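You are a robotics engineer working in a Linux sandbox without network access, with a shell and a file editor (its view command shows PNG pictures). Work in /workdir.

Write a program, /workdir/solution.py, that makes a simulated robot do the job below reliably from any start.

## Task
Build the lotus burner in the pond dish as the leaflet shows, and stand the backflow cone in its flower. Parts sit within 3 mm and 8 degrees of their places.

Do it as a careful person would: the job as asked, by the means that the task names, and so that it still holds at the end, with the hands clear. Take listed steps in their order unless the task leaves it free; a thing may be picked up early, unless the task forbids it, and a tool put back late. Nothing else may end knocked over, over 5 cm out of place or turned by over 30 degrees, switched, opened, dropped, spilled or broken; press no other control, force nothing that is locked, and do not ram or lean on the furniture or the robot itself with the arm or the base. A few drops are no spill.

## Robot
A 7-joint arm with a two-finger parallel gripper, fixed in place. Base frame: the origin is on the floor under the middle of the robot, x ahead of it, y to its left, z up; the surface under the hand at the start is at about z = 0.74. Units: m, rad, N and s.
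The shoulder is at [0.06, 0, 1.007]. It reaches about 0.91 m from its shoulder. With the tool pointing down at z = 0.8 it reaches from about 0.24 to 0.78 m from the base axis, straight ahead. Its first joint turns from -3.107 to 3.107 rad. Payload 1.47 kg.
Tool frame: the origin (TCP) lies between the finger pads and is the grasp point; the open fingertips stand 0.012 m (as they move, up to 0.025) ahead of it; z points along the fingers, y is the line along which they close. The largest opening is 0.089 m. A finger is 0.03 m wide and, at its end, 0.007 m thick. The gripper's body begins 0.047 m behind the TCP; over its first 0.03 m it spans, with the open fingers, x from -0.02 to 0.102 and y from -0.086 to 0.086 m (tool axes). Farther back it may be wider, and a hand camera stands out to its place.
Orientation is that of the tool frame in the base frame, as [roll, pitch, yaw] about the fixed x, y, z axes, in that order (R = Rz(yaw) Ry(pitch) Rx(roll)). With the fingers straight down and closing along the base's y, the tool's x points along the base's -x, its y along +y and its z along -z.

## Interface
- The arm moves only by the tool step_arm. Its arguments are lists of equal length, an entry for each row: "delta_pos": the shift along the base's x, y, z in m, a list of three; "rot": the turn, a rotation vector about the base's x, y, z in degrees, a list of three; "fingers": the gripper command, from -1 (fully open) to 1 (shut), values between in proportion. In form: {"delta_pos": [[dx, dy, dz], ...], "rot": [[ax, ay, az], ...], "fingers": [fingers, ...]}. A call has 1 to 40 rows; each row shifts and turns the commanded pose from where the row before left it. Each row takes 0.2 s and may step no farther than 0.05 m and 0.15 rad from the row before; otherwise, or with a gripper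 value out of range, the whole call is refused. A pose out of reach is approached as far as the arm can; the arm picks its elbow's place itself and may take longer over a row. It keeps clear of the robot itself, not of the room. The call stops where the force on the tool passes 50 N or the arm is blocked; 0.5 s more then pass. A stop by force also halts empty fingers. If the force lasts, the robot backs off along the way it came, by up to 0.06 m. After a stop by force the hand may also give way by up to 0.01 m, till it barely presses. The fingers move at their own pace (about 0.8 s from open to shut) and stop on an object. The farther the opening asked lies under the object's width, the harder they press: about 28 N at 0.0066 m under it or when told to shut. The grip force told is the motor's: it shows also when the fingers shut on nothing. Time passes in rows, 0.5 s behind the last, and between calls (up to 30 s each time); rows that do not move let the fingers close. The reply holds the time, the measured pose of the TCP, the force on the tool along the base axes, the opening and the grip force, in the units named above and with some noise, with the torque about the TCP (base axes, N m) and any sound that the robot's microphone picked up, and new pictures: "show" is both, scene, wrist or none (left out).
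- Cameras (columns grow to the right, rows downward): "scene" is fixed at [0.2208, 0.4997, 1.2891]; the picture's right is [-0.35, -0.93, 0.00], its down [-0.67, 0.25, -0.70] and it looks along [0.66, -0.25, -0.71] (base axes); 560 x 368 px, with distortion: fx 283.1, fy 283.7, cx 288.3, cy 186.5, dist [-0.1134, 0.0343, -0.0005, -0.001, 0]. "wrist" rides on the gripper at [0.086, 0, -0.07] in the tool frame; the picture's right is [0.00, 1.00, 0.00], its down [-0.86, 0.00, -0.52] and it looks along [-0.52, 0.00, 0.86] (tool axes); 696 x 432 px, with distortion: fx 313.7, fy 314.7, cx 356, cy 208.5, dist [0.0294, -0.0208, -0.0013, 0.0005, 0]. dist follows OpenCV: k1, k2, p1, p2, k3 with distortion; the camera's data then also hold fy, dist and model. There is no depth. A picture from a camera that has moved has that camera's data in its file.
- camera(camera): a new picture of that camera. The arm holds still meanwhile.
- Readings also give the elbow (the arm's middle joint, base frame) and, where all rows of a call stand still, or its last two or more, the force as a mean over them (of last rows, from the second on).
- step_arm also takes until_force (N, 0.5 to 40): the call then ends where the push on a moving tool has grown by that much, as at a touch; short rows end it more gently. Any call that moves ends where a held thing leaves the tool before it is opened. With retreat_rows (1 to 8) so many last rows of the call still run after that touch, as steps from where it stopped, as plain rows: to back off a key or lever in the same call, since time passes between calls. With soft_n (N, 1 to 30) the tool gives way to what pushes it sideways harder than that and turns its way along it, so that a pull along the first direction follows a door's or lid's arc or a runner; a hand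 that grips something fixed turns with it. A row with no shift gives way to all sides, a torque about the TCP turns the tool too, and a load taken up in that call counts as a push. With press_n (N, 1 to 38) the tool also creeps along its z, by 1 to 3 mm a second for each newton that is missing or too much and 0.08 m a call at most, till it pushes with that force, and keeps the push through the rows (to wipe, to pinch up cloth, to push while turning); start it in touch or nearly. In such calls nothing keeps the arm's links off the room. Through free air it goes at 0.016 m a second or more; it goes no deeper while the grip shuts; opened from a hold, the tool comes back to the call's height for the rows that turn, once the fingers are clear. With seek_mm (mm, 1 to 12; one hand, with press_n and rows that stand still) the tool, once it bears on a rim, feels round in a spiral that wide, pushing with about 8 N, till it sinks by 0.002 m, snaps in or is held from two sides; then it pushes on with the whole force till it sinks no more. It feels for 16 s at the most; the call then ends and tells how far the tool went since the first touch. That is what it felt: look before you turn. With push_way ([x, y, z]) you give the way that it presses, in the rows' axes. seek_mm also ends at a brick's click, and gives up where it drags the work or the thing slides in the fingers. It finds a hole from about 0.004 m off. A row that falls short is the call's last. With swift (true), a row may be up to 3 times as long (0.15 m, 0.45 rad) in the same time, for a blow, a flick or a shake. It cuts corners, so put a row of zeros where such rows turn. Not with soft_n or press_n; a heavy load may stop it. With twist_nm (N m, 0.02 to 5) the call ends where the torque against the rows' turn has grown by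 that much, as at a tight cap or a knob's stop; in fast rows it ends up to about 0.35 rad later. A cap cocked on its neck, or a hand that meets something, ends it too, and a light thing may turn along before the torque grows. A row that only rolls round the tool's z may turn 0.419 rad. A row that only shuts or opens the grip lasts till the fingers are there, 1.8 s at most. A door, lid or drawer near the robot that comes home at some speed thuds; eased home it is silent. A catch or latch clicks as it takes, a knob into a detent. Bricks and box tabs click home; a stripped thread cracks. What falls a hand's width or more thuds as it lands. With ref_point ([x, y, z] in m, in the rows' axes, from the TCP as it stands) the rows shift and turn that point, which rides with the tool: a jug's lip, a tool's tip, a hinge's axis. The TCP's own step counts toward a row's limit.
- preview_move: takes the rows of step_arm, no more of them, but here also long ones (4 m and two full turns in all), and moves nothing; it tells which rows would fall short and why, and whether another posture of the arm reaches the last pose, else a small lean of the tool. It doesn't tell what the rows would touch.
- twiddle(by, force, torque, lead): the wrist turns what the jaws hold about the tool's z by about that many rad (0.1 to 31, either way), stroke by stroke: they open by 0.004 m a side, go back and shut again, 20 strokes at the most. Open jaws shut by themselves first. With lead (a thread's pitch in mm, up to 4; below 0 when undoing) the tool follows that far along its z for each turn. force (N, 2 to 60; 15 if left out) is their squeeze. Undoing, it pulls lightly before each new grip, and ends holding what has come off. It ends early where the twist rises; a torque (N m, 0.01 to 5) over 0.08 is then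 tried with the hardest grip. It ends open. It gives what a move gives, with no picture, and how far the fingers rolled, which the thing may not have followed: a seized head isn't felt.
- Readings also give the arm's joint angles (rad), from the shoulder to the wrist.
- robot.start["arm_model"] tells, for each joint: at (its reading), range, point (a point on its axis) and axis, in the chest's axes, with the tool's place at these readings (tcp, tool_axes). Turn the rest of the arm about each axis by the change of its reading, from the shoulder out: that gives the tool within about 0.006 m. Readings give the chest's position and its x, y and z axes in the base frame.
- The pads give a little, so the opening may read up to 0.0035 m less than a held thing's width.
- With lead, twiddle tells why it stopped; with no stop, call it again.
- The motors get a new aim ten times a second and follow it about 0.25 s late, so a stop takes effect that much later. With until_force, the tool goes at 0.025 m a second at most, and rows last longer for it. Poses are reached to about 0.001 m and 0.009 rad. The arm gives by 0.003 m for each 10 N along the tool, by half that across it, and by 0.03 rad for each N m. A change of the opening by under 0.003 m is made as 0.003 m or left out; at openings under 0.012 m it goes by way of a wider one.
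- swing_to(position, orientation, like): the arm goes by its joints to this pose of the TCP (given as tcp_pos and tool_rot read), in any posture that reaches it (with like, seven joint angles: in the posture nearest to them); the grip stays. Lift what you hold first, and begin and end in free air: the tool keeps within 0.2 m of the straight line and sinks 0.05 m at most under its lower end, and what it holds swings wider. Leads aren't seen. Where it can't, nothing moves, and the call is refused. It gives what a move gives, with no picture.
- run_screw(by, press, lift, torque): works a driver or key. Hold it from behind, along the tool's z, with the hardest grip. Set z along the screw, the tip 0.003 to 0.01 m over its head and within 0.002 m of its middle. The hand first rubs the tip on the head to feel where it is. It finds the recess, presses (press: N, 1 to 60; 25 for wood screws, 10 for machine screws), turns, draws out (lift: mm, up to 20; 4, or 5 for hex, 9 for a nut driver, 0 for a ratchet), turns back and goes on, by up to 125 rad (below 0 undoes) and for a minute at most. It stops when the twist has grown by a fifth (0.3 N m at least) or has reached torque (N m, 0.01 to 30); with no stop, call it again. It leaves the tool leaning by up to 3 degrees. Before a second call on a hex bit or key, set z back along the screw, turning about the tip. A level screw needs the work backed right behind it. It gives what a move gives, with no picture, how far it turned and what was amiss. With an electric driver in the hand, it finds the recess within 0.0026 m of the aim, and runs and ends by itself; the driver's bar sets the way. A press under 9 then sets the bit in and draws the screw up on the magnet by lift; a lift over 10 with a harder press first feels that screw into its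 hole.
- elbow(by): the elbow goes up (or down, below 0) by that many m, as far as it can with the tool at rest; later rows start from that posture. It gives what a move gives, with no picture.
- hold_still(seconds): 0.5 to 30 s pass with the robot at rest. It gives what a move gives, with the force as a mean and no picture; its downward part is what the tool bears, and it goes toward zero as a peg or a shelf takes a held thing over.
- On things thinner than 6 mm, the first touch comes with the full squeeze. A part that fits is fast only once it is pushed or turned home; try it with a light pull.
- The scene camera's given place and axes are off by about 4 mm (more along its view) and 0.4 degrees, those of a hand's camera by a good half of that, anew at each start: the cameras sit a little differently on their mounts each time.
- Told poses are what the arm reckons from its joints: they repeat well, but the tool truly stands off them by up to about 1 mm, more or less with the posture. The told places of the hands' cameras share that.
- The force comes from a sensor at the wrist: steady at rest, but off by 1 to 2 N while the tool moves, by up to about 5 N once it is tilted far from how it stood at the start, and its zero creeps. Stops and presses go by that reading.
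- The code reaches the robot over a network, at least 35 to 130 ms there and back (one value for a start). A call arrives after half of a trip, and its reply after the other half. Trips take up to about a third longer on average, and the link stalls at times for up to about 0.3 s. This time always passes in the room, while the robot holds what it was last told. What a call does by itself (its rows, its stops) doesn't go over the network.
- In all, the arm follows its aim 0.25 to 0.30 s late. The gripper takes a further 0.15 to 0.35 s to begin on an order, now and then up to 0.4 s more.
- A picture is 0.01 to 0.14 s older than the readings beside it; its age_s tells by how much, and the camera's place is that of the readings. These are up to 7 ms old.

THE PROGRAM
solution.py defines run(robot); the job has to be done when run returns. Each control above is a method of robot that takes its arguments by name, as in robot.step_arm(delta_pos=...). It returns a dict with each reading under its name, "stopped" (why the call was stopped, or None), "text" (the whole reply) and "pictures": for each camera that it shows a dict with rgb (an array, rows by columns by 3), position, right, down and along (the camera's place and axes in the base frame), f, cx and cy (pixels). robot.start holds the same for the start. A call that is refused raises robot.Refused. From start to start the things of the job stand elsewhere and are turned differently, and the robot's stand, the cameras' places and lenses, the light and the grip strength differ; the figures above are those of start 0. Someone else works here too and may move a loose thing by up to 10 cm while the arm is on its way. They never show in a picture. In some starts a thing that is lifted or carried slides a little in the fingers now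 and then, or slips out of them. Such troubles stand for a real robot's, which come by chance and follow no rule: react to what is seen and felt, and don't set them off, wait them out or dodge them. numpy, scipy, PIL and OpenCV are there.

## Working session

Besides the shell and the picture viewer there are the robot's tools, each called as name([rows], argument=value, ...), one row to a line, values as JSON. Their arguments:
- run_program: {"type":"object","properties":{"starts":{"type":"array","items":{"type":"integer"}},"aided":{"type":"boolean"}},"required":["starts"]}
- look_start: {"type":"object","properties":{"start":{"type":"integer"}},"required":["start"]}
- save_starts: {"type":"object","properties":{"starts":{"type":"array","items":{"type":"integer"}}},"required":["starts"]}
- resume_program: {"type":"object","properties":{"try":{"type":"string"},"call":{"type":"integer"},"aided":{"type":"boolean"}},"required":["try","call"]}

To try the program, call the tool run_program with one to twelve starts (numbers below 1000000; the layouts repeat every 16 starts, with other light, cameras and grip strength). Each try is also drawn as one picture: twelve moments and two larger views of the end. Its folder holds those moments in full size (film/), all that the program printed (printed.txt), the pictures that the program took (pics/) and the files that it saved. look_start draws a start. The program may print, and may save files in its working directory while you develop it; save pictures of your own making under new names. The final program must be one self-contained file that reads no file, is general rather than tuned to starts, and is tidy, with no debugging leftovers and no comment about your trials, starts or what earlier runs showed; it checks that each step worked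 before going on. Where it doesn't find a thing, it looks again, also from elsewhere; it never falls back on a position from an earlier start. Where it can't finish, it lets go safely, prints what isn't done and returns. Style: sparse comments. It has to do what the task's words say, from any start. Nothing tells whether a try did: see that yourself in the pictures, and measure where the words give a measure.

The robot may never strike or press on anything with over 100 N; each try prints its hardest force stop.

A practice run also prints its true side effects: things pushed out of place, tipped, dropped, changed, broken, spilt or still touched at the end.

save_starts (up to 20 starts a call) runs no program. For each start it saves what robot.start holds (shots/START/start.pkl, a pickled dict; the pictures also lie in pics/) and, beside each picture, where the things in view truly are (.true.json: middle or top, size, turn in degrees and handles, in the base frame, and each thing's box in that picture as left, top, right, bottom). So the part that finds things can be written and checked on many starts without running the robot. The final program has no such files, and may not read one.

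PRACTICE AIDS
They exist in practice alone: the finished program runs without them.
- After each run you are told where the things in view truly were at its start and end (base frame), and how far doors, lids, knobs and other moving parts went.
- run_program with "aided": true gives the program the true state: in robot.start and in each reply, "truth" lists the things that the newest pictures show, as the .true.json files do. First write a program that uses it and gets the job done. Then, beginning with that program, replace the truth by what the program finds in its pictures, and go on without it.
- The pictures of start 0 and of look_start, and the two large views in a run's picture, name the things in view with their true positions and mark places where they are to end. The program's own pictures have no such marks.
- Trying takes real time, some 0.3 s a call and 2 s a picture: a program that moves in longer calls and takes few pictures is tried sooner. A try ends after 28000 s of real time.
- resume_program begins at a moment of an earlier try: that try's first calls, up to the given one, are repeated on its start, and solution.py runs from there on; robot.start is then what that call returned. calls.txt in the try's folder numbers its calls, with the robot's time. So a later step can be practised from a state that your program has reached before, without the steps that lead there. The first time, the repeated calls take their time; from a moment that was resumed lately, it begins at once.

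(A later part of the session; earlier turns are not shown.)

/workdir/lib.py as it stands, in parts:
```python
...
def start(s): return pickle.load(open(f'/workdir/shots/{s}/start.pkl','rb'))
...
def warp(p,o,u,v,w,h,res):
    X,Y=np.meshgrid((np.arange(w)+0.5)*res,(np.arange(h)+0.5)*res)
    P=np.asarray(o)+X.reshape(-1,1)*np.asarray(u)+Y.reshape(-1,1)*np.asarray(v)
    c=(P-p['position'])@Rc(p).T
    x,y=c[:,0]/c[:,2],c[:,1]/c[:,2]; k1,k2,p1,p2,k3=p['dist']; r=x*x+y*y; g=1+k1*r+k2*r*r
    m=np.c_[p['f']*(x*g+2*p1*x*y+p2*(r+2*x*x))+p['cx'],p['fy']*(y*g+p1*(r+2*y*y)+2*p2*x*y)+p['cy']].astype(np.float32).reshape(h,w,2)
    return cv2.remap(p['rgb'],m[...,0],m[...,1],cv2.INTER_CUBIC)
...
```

```bash
cd /workdir; grep -B3 -A8 MISSED runs/010_start4/printed.txt | cut -c1-200; echo; grep -B3 -A8 MISSED runs/010_start11/printed.txt | cut -c1-200; for s in 1 2 4 5 11 14; do grep -E '^posture' runs/010_start$s/printed.txt; done; sed -n '/PLAN cone/,$p' runs/010_start2/printed.txt | head -3; sed -n '/PLAN medium leaf/,/PLAN long/p' runs/010_start1/printed.txt | cut -c1-120
```

```text
  result medium stem [-0.2 -0.8  0. ] 0
PLAN medium leaf lean 0 g [ 0.  0. 13.] yaws [-20.   0.] gaps [15.7 19.1] cost 0.5
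  inhand grip medium leaf [-14.  -92.6  26.2] dz -26.1 tilt 0 open 0.0 t 113.2
MISSED medium leaf
PLAN medium leaf lean 0 g [ 0.  0. 13.] yaws [-20.   0.] gaps [16.  19.1] cost 0.5
  inhand grip medium leaf [-0.4  1.5 25.4] dz -25.4 tilt 1 open 0.0488 t 125.0
  inhand hover medium leaf [-0.5  1.1 26.1] dz -26.1 tilt 1 open 0.0488 t 129.3
   text ['stopped in row 14: the force on the tool changed by as much as was asked; the commanded pose now lies on the r'] t 137.7 at [0.7403, 0.0624, 0.8743] open 0.0488 F [0.0, 0.3, 0.3]
  depth [ 0.8  1.1 -0.1] [0.0, 0.3, 0.3]
MOVED medium leaf [0.738, 0.06, 0.893] -148.0 -> [0.739 0.062 0.848] -148.0 0 t 140.8
  result medium leaf [0. 0. 0.] 0
PLAN long stem lean 12 g [-6.  0. 15.] yaws [ 0. 80.] gaps [71.  10.7] cost 3.2

  result long stem [0.4 0.  0. ] 0
PLAN small leaf lean 0 g [ 0.  0. 14.] yaws [0. 0.] gaps [18.9 17.9] cost 0.0
  inhand grip small leaf [57.7 19.5 27.7] dz -27.5 tilt 0 open 0.0 t 158.8
MISSED small leaf
PLAN small leaf lean 0 g [ 0.  0. 14.] yaws [0. 0.] gaps [18.9 17.9] cost 0.0
  inhand grip small leaf [ 0.6 -0.8 26.2] dz -26.2 tilt 0 open 0.0416 t 169.6
  inhand hover small leaf [-0.1 -0.7 26.1] dz -26.1 tilt 0 open 0.0416 t 175.5
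   text ['stopped in row 14: the force on the tool changed by as much as was asked; the commanded pose now lies on the r'] t 181.3 at [0.7043, 0.115, 0.9049] open 0.0416 F [0.2, 0.0, 0.4]
  depth [ 0.5 -0.6 -0.3] [0.2, 0.0, 0.4]
MOVED small leaf [0.703, 0.118, 0.924] -112.0 -> [0.704 0.115 0.878] -112.0 0 t 184.8
  result small leaf [0. 0. 0.] 0
PLAN extra long stem lean 0 g [ 6.  0. 17.] yaws [   0. -100.] gaps [124.1  15.4] cost 1.2
posture [0.539, -0.136, -0.061, 1.866, -0.009, 1.415, 0.007]
posture [-0.545, -0.136, 0.068, 1.866, 0.003, 1.412, -0.005]
posture [-0.134, -0.284, 0.0, 2.011, 0.0, 1.417, -0.003]
posture [-0.51, -0.138, 0.035, 1.868, 0.002, 1.412, 0.002]
posture [0.454, -0.141, 0.017, 1.873, 0.005, 1.408, -0.002]
posture [0.367, -0.211, -0.007, 1.941, -0.005, 1.412, 0.005]
PLAN cone lean 0 g [-9.  0. 23.] yaws [0. 0.] gaps [17.3  2. ] cost 32.0
MOVED extra long stem [0.491, -0.005, 0.834] -67.0 -> [ 0.492 -0.001  0.834] -67.0 3 t 274.7
MOVED flower [0.491, -0.005, 0.912] -44.0 -> [0.493 0.003 0.912] -44.0 3 t 274.7
PLAN medium leaf lean 0 g [ 0.  0. 13.] yaws [0. 0.] gaps [19.5 17.9] cost 0.0
  inhand grip medium leaf [-0.2  0.2 25.8] dz -25.8 tilt 0 open 0.0492 t 117.7
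  inhand hover medium leaf [-0.9 -1.3 24.3] dz -24.3 tilt 3 open 0.0488 t 122.7
SLID medium leaf [-1.1  1.2  2. ] 3
   text ['stopped in row 14: the force on the tool changed by as much as was asked; the commanded pose now lies on the r
  depth [ 0.5 -0.2  0.8] [0.4, 0.1, 1.0]
MOVED medium leaf [0.629, 0.176, 0.896] -113.0 -> [0.632 0.175 0.848] -113.0 0 t 132.9
  result medium leaf [1. 0. 0.] 0
PLAN long stem lean 0 g [ 6.  0. 17.] yaws [  0. -80.] gaps [58.5 12.4] cost 1.7
```

```bash
cd /workdir
cat >> lib.py <<'E'
def log(run):
    L=pickle.load(open(f'/workdir/runs/{run}/log.pkl','rb'))
    for e in L: e['pic']['rgb']=np.ascontiguousarray(cv2.imdecode(e['pic']['png'],1)[:,:,::-1])
    return L
def sheet(ims,cols,path='/workdir/tmp/a.png',sc=1,labels=None):
    out=[]
    for i,im in enumerate(ims):
        im=np.ascontiguousarray(im[:,:,::-1]) if im.ndim==3 else cv2.cvtColor(im,cv2.COLOR_GRAY2BGR)
        if sc!=1: im=cv2.resize(im,None,fx=sc,fy=sc,interpolation=cv2.INTER_CUBIC if sc>1 else cv2.INTER_AREA)
        if labels: cv2.putText(im,str(labels[i]),(3,13),0,0.45,(0,255,255),1)
        out.append(im)
    H=max(i.shape[0] for i in out); W=max(i.shape[1] for i in out)
    out=[cv2.copyMakeBorder(i,0,H-i.shape[0],0,W-i.shape[1],0) for i in out]
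    while len(out)%cols: out.append(np.zeros_like(out[0]))
    cv2.imwrite(path,np.vstack([np.hstack(out[i:i+cols]) for i in range(0,len(out),cols)]))
E
python3 -c "
from lib import *
ims=[]
for s in [5,4,14,2]:
    L=log(f'010_start{s}'); ims+=[e['pic']['rgb'] for e in L[:3]]
sheet(ims,3,sc=0.7)
L=log('010_start5'); E=[e for e in L if e['tag'].split()[0] in ('pre','hover') and any(k in e['tag'] for k in ['short','extra','small','flower','bud','cone'])]
sheet([e['pic']['rgb'][40:,150:560] for e in E],4,'tmp/b.png',0.88,[e['tag'] for e in E])
"
```

```text
(no output)
```

View /workdir/tmp/a.png

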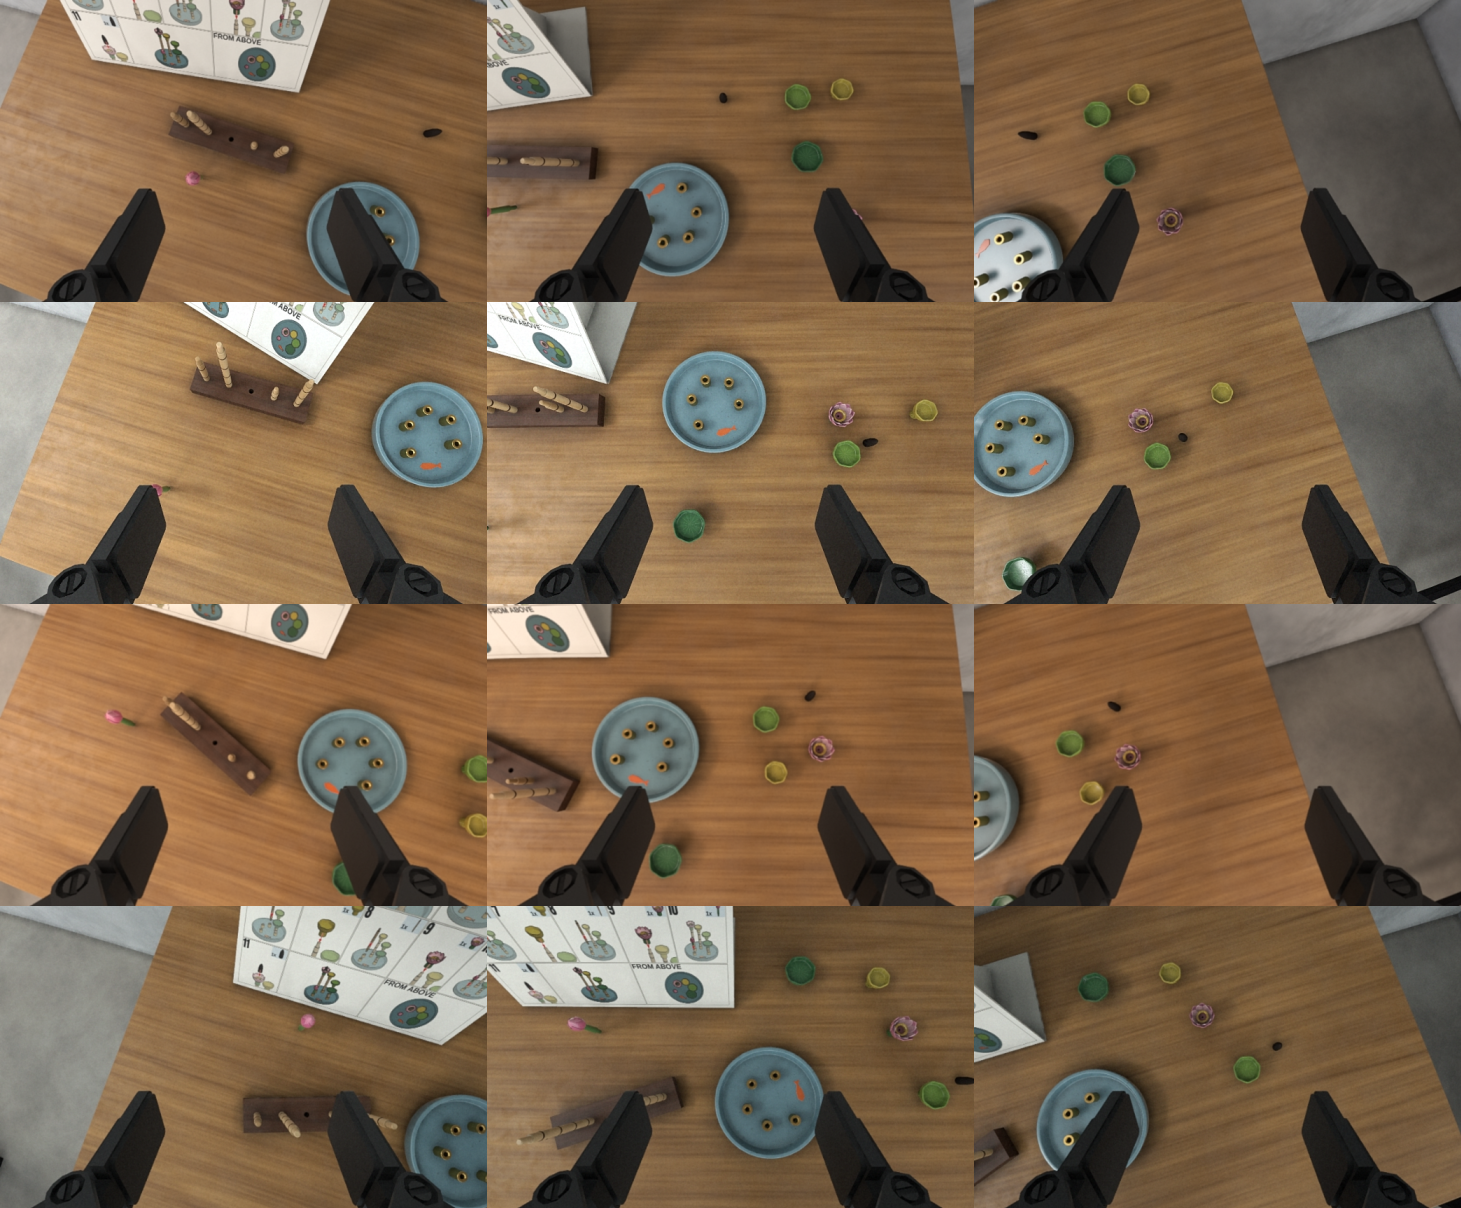

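View /workdir/tmp/b.png

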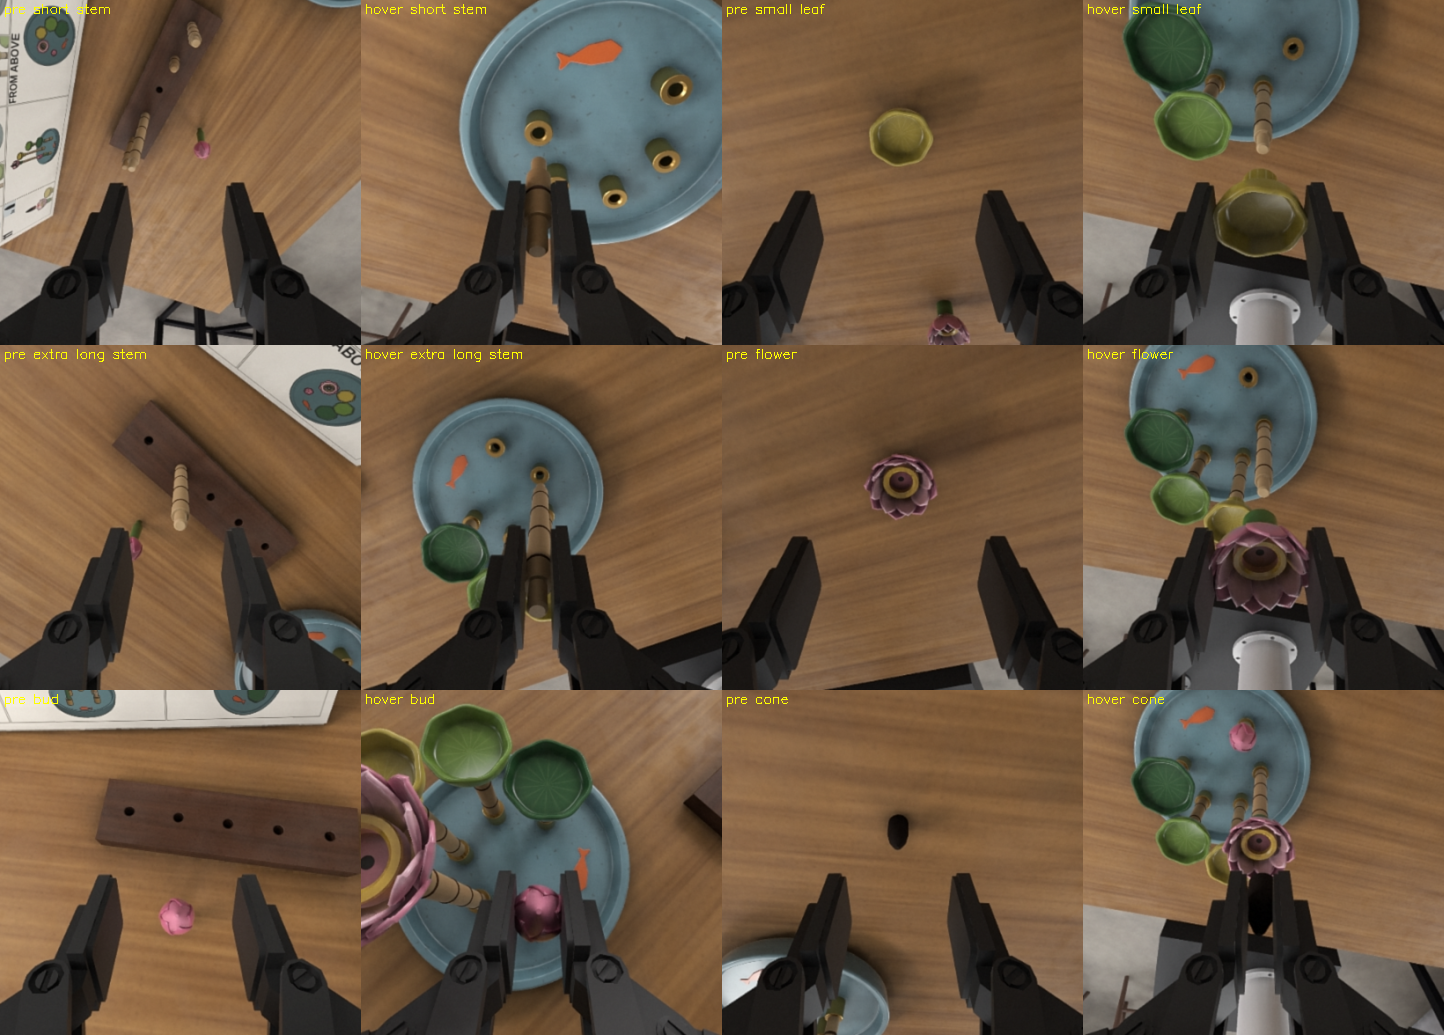

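```bash
cd /workdir; python3 -c "
from lib import *
acc=[];rect=[]
for s in range(16):
    st=start(s); p=st['pictures']['wrist']; R=Rot.from_euler('xyz',st['tool_rot']).as_matrix(); t=np.array(st['tcp_pos'])
    if s<6: print(s,np.round((p['position']-t)@R*1000,2),np.round(p['along']@R,4),np.round(p['right']@R,4),p['f'],p['fy'],p['cx'],p['cy'],p['dist'],st['opening'],st['chest position'])
    g=p['rgb'].astype(float); m=(g.max(2)<0.55*np.median(g[:250].max(2))); acc.append(m)
    if s==4:
        for sg in (-1,1):
            im=warp(p,t+R@[0.025,sg*0.04435,0.02],-R[:,2],-R[:,0],600,450,0.0001); im=np.clip(im*2.,0,255).astype(np.uint8).copy()
            for k in range(0,600,50): cv2.line(im,(k,0),(k,450),(255,255,0),1); cv2.putText(im,str(20-k//10),(k,445),0,0.4,(255,0,0))
            for k in range(0,450,50): cv2.line(im,(0,k),(600,k),(255,255,0),1); cv2.putText(im,str(25-k//10),(0,k),0,0.4,(255,0,0))
            rect.append(im)
a=(np.mean(acc,0)*255).astype(np.uint8)
big=lambda im: cv2.resize(im,None,fx=3,fy=3,interpolation=cv2.INTER_CUBIC)
p=start(4)['pictures']['wrist']
sheet(rect+[big(a[250:400,60:260]),big(np.clip(p['rgb'][250:400,60:260]*2.,0,255).astype(np.uint8))],2)
"
```

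```text
0 [ 86.1    0.27 -70.7 ] [-5.166e-01  2.000e-04  8.563e-01] [-1.e-03  1.e+00 -9.e-04] 313.7 314.7 356.0 208.5 [ 0.0294 -0.0208 -0.0013  0.0005  0.    ] 0.0887 [0.0, 0.0001, 1.0071]
1 [ 85.8   -0.31 -70.7 ] [-0.5174  0.0025  0.8558] [ 0.0013  1.     -0.0021] 313.7 314.7 356.0 208.5 [ 0.0294 -0.0208 -0.0013  0.0005  0.    ] 0.0888 [-0.0001, 0.0, 1.007]
2 [ 85.7    0.28 -70.8 ] [-5.173e-01  7.000e-04  8.558e-01] [-6.0e-04  1.0e+00 -1.2e-03] 313.7 314.7 356.0 208.5 [ 0.0294 -0.0208 -0.0013  0.0005  0.    ] 0.0888 [-0.0, 0.0001, 1.0069]
3 [ 85.9    0.38 -71.2 ] [-0.518  -0.      0.8554] [0.0016 1.     0.001 ] 313.7 314.7 356.0 208.5 [ 0.0294 -0.0208 -0.0013  0.0005  0.    ] 0.0888 [-0.0002, 0.0001, 1.0071]
4 [ 85.6    0.47 -70.8 ] [-5.189e-01  5.000e-04  8.548e-01] [-0.0016  1.     -0.0016] 313.7 314.7 356.0 208.5 [ 0.0294 -0.0208 -0.0013  0.0005  0.    ] 0.0888 [0.0001, -0.0001, 1.0071]
5 [ 85.4    0.12 -71.  ] [-0.518  -0.0012  0.8553] [0.     1.     0.0014] 313.7 314.7 356.0 208.5 [ 0.0294 -0.0208 -0.0013  0.0005  0.    ] 0.0888 [0.0001, -0.0001, 1.0069]
```

View /workdir/tmp/a.png

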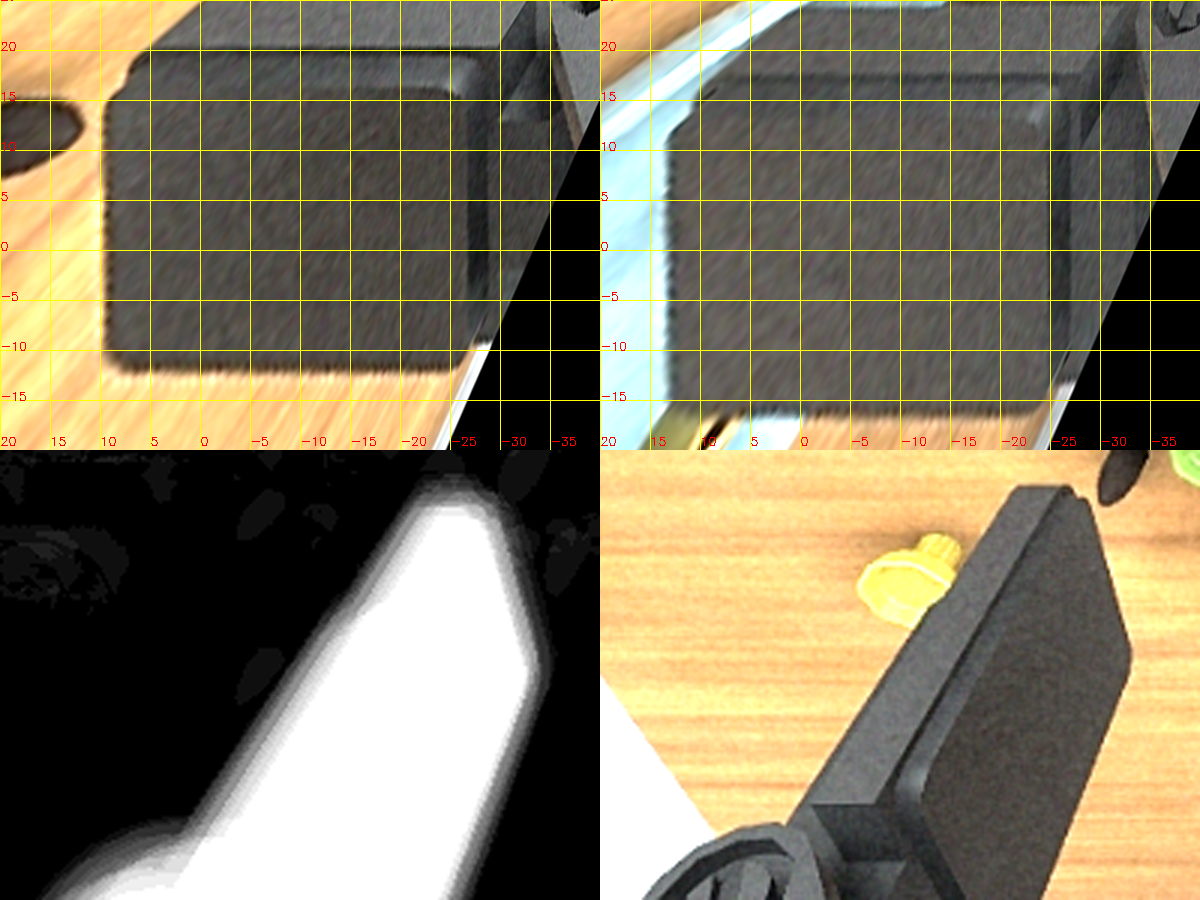

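```bash
cd /workdir && ls -la && ls src runs tmp | head -80
```

```text
total 100
drwxr-xr-x  8 agent agent  4096 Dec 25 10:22 .
drwxr-xr-x 22 root  root   4096 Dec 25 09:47 ..
-rw-r--r--  1 agent agent  8951 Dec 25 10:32 aided.py
-rw-r--r--  1 agent agent  4060 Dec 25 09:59 base.py
-rw-r--r--  1 agent agent  1294 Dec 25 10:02 e1.py
-rw-r--r--  1 agent agent  2146 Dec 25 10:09 e2.py
-rw-r--r--  1 agent agent   492 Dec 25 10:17 e3.py
-rw-r--r--  1 agent agent   755 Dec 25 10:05 grid.py
-rw-r--r--  1 agent agent  3776 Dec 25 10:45 lib.py
-rw-r--r--  1 agent agent   935 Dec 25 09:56 mont.py
drwxr-xr-x  2 agent agent  4096 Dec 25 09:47 pics
-rw-r--r--  1 agent agent   464 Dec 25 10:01 rect.py
drwxr-xr-x 16 agent agent  4096 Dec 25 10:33 runs
drwxr-xr-x 18 agent agent  4096 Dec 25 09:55 shots
-rw-r--r--  1 agent agent 19115 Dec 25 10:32 solution.py
drwxr-xr-x  2 agent agent  4096 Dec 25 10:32 src
drwxr-xr-x  3 agent agent  4096 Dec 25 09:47 start0
drwxr-xr-x  2 agent agent  4096 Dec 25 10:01 tmp
runs:
002_start1
003_start0
004_start0
005_start0
006_start0
007_start0
008_start0
009_start0
010_start1
010_start11
010_start14
010_start2
010_start4
010_start5

src:
a_geom.py

tmp:
a.png
b.png
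l1.png
l2.png
l3.png
l4.png
l5.png
l6.png
l7.png
l8.png
l9.png
m_scene0.png
m_scene1.png
m_scene2.png
m_scene3.png
m_wrist0.png
m_wrist1.png
m_wrist2.png
m_wrist3.png
```

```bash
cd /workdir && cat src/a_geom.py
```

```text
"""Build the lotus burner in the pond dish and stand the backflow cone in its flower."""
from dataclasses import dataclass, field

import cv2
import numpy as np
from scipy.spatial.transform import Rotation

UP = np.array([0.0, 0.0, 1.0])
FLIP = np.diag([1.0, -1.0, -1.0])
TABLE = 0.74
SHOULDER = np.array([0.06, 0.0, 1.007])
FULL_OPEN = 0.089

SOCKETS = np.array([[29.0, -35.0], [42.3, 7.2], [12.6, 39.8], [-29.8, 28.8], [-51.7, -15.6]]) / 1000
SOCKET_TOP = 0.034
DISH_RADIUS = 0.098
PIN = 0.014
RACK_HALF = np.array([0.115, 0.030])
RACK_TOP = 0.020
RACK_HOLES = np.arange(-2, 3) * 0.045
CONE_SEAT = 0.022


@dataclass
class Kind:
    """A turned part: convex pieces as (radius, height) rings in mm, and how it is gripped."""
    pieces: list
    grip_height: float
    grip_width: float
    pad_spots: list

    def __post_init__(self):
        self.pieces = [np.array(p, float) / 1000 for p in self.pieces]
        self.height = max(p[:, 1].max() for p in self.pieces)
        self.radius = max(p[:, 0].max() for p in self.pieces)


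def stem(length):
    pieces = [[(4, 0), (4, 14)], [(6, 14), (6, length - 14)], [(4, length - 14), (4, length)]]
    return Kind(pieces, (length - 22) / 1000, 0.012, [(0, 0.010), (0.006, 0.008), (-0.006, 0.010), (0.007, 0.004)])


def leaf(radius):
    pieces = [[(9, 0), (9, 17)], [(radius - 4, 17), (radius, 27.5), (radius - 1, 29)]]
    return Kind(pieces, 0.027, (2 * radius - 0.5) / 1000, [(0, 0.010)])


KINDS = {
    "short stem": stem(58),
    "large leaf": leaf(28),
    "medium stem": stem(88),
    "medium leaf": leaf(24),
    "long stem": stem(118),
    "small leaf": leaf(20),
    "extra long stem": stem(148),
    "flower": Kind([[(8.8, 0), (8.8, 17)], [(12, 17), (18.5, 24), (21.5, 33), (19, 36)]], 0.031, 0.042, [(0, 0.010)]),
    "bud": Kind([[(4, 0), (4, 14)], [(5, 14), (5, 52)], [(6, 52), (11, 62), (9, 72), (1, 81)]], 0.063, 0.021, [(0, 0.012)]),
    "cone": Kind([[(7.5, 0), (7.5, 17), (5.5, 26), (1, 34)]], 0.019, 0.015, [(0, 0.004), (-0.006, 0.004), (-0.009, 0.002)]),
}

# The leaflet's steps: each part, and the socket or the part that takes it.
STEPS = [("short stem", 0), ("large leaf", "short stem"), ("medium stem", 1), ("medium leaf", "medium stem"),
         ("long stem", 2), ("small leaf", "long stem"), ("extra long stem", 3), ("flower", "extra long stem"),
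         ("bud", 4), ("cone", "flower")]


def unit(v):
    return v / np.linalg.norm(v, axis=-1, keepdims=True)


def wrap(a):
    return (a + np.pi) % (2 * np.pi) - np.pi


def turn(vector):
    return Rotation.from_rotvec(vector).as_matrix()


def turn_between(a, b):
    return Rotation.from_matrix(b @ a.T).as_rotvec()


def angle_between(a, b):
    return np.arccos(np.clip(a @ b, -1, 1))


def frame_of(axis):
    """The smallest turn that takes the vertical to this axis."""
    side = np.cross(UP, axis)
    if np.linalg.norm(side) < 1e-9:
        return np.eye(3) if axis[2] > 0 else FLIP
    return turn(unit(side) * angle_between(UP, axis))


def azimuth(p):
    return np.arctan2(p[..., 1] - SHOULDER[1], p[..., 0] - SHOULDER[0])


def hand_frame(yaw, lean):
    """Fingers down, the camera on the side of yaw, the fingertips leaning that way."""
    return turn(UP * yaw) @ turn([0, -lean, 0]) @ FLIP


def ring(radius, z, n):
    a = np.arange(n) * 2 * np.pi / n
    return np.c_[radius * np.cos(a), radius * np.sin(a), np.full(n, z)]


@dataclass
class Pose:
    """Where a turned part is: the middle of its foot and the way its axis points."""
    foot: np.ndarray
    axis: np.ndarray = field(default_factory=UP.copy)

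    def at(self, height):
        return self.foot + self.axis * height

    def tilt(self):
        return angle_between(self.axis, UP)

    def out_of(self, pos, rot):
        return Pose(pos + rot @ self.foot, rot @ self.axis)

    def into(self, pos, rot):
        return Pose(rot.T @ (self.foot - pos), rot.T @ self.axis)


@dataclass
class Flat:
    """Where the dish, the rack or the leaflet stands on the table."""
    centre: np.ndarray
    yaw: float

    def place(self, points):
        return np.asarray(points, float) @ turn(UP * self.yaw).T + self.centre


def fingertip(opening):
    """How far the fingertips stand ahead of the TCP."""
    return np.sqrt(0.055 ** 2 - (opening / 2 - 0.009) ** 2) - 0.0297


def hand_boxes(opening):
    """The hand as boxes in the tool frame: their middles and half sizes."""
    w, tip = opening / 2, fingertip(opening)
    spans = [(-0.026, 0.026, -0.053, 0.053, -0.085, -0.046), (-0.038, 0.038, -0.055, 0.055, -0.19, -0.085),
             (-0.059, -0.03, -0.018, 0.018, -0.127, -0.085), (0.072, 0.113, -0.018, 0.018, -0.103, -0.066),
             (0.03, 0.08, -0.008, 0.008, -0.135, -0.085), (-0.05, 0.05, -0.05, 0.05, -0.30, -0.19)]
    for y0, y1, z0, z1, x in [(w, w + 0.007, tip - 0.012, tip, 0.016), (w, w + 0.013, tip - 0.040, tip - 0.012, 0.016),
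                              (w, w + 0.030, tip - 0.052, tip - 0.040, 0.016), (w, w + 0.050, tip - 0.09, tip - 0.052, 0.014)]:
        spans += [(-x, x, y0, y1, z0, z1), (-x, x, -y1, -y0, z0, z1)]
    spans = np.array(spans).reshape(-1, 3, 2)
    return spans.mean(2), np.diff(spans, axis=2)[..., 0] / 2


def part_balls(kind, pose):
    """Balls (x, y, z, radius) that fill out a part's surface."""
    balls = []
    for piece in kind.pieces:
        for z in np.linspace(piece[0, 1], piece[-1, 1], 2 + int(np.ptp(piece[:, 1]) / 0.007)):
            r = np.interp(z, piece[:, 1], piece[:, 0])
            if r > 0.008:
                points = ring(r - 0.001, z, int(r / 0.0013))
                balls.append(np.c_[points, np.full(len(points), 0.001)])
            else:
                balls.append([[0, 0, np.clip(z, r / 2, kind.height - r / 2), r]])
    balls = np.vstack(balls)
    balls[:, :3] = balls[:, :3] @ frame_of(pose.axis).T + pose.foot
    return balls


def grid_balls(origin, u, v, spacing, radius):
    s, t = np.meshgrid(*[np.linspace(0, 1, 2 + int(np.linalg.norm(e) / spacing)) for e in (u, v)])
    points = origin + s.reshape(-1, 1) * u + t.reshape(-1, 1) * v
    return np.c_[points, np.full(len(points), radius)]


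def clearance(pos, rot, opening, balls):
    """The gap between the hand and the balls or the table, for a batch of tool poses."""
    middles, halves = hand_boxes(opening)
    heights = pos[:, None, 2] + rot[:, 2] @ middles.T - np.abs(rot[:, 2]) @ halves.T
    gap = heights.min(1) - TABLE
    for i in range(len(pos)):
        local = (balls[:, :3] - pos[i]) @ rot[i]
        near = (np.abs(local - [0.02, 0, -0.13]) < [0.14, 0.14, 0.21]).all(1)
        if near.any():
            over = np.abs(local[near, None] - middles) - halves
            apart = np.linalg.norm(np.maximum(over, 0), axis=2) + np.minimum(over.max(2), 0)
            gap[i] = min(gap[i], (apart.min(1) - balls[near, 3]).min())
    return gap


class Kinematics:
    def __init__(self, start):
        model, chest = start["arm_model"], np.array(start["chest axes"]).T
        origin = np.array(start["chest position"])
        self.zero = np.array(model["at"])
        self.limits = np.array(model["range"])
        self.points = np.array(model["point"]) @ chest.T + origin
        self.axes = unit(np.array(model["axis"]) @ chest.T)
        self.tcp = chest @ model["tcp"] + origin
        self.tool = chest @ np.array(model["tool_axes"]).T

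    def forward(self, q):
        rot, shift = np.tile(np.eye(3), (len(q), 1, 1)), np.zeros((len(q), 3))
        points, axes = [], []
        for i in range(7):
            points.append(rot @ self.points[i] + shift)
            axes.append(rot @ self.axes[i])
            rot = rot @ turn(np.outer(q[:, i] - self.zero[i], self.axes[i]))
            shift = points[-1] - rot @ self.points[i]
        return rot @ self.tcp + shift, rot @ self.tool, np.stack(points, 1), np.stack(axes, 1)

    def solve(self, pos, rot):
        """Elbow-up joint angles for a batch of tool poses, and how far each falls short."""
        q = np.tile([0, 0.4, 0, 1.6, 0, 1.0, 0], (len(pos), 1))
        q[:, 0] = azimuth(pos)
        q[:, 6] = np.clip(wrap(q[:, 0] - pose_angles(rot)[:, 0]), -2.9, 2.9)
        free = [0, 1, 3, 4, 5, 6]
        for _ in range(30):
            at, facing, points, axes = self.forward(q)
            twist = Rotation.from_matrix(rot @ facing.transpose(0, 2, 1)).as_rotvec()
            error = np.c_[pos - at, 0.3 * twist]
            jac = np.concatenate([np.cross(axes, at[:, None] - points), 0.3 * axes], 2)[:, free]
            step = np.linalg.solve(jac @ jac.transpose(0, 2, 1) + 1e-4 * np.eye(6), jac @ error[..., None])[..., 0]
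            q[:, free] += step * np.minimum(1, 0.4 / (np.abs(step).max(1, keepdims=True) + 1e-9))
            q = np.clip(q, self.limits[:, 0], self.limits[:, 1])
        return q, np.linalg.norm(error, axis=1)

    def strain(self, pos, rot):
        """0 for an easy pose, more near the arm's limits, infinite out of reach."""
        q, short = self.solve(pos, rot)
        cost = (np.maximum(0, np.abs(q[:, 6]) - 2.0) * 2 + np.maximum(0, 0.4 - np.abs(q[:, 5])) * 4
                + np.maximum(0, 1.0 - q[:, 3]) * 3 + np.maximum(0, q[:, 3] - 2.8) * 4 + (q[:, 5] < 0) * 0.5)
        cost[(short > 0.001) | (np.abs(q[:, 6]) > 2.75) | (q[:, 3] < 0.6) | (q[:, 3] > 3.05) | (q[:, 5] < -1.55)] = np.inf
        return cost


def pose_angles(rot):
    """Tool frames as a yaw and, after it, a tilt about a level axis: (yaw, tilt x, tilt y)."""
    rot = (rot @ FLIP).reshape(-1, 3, 3)
    quat = Rotation.from_matrix(rot).as_quat()
    yaw = wrap(2 * np.arctan2(quat[:, 2], quat[:, 3]))
    tilt = Rotation.from_matrix(turn(np.outer(-yaw, UP)) @ rot).as_rotvec()
    return np.c_[yaw, tilt[:, :2]]


def blend(pos0, rot0, pos1, rot1, shares):
    """Poses along a straight move; the wrist turns the way that keeps it off its end stop."""
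    a, b = pose_angles(rot0)[0], pose_angles(rot1)[0]
    a[0], b[0] = wrap(a[0] - azimuth(pos0)), wrap(b[0] - azimuth(pos1))
    pos = pos0 + np.outer(shares, pos1 - pos0)
    angles = a + np.outer(shares, b - a)
    yaws = turn(np.outer(angles[:, 0] + azimuth(pos), UP))
    return pos, yaws @ turn(np.c_[angles[:, 1:], np.zeros(len(pos))]) @ FLIP
```

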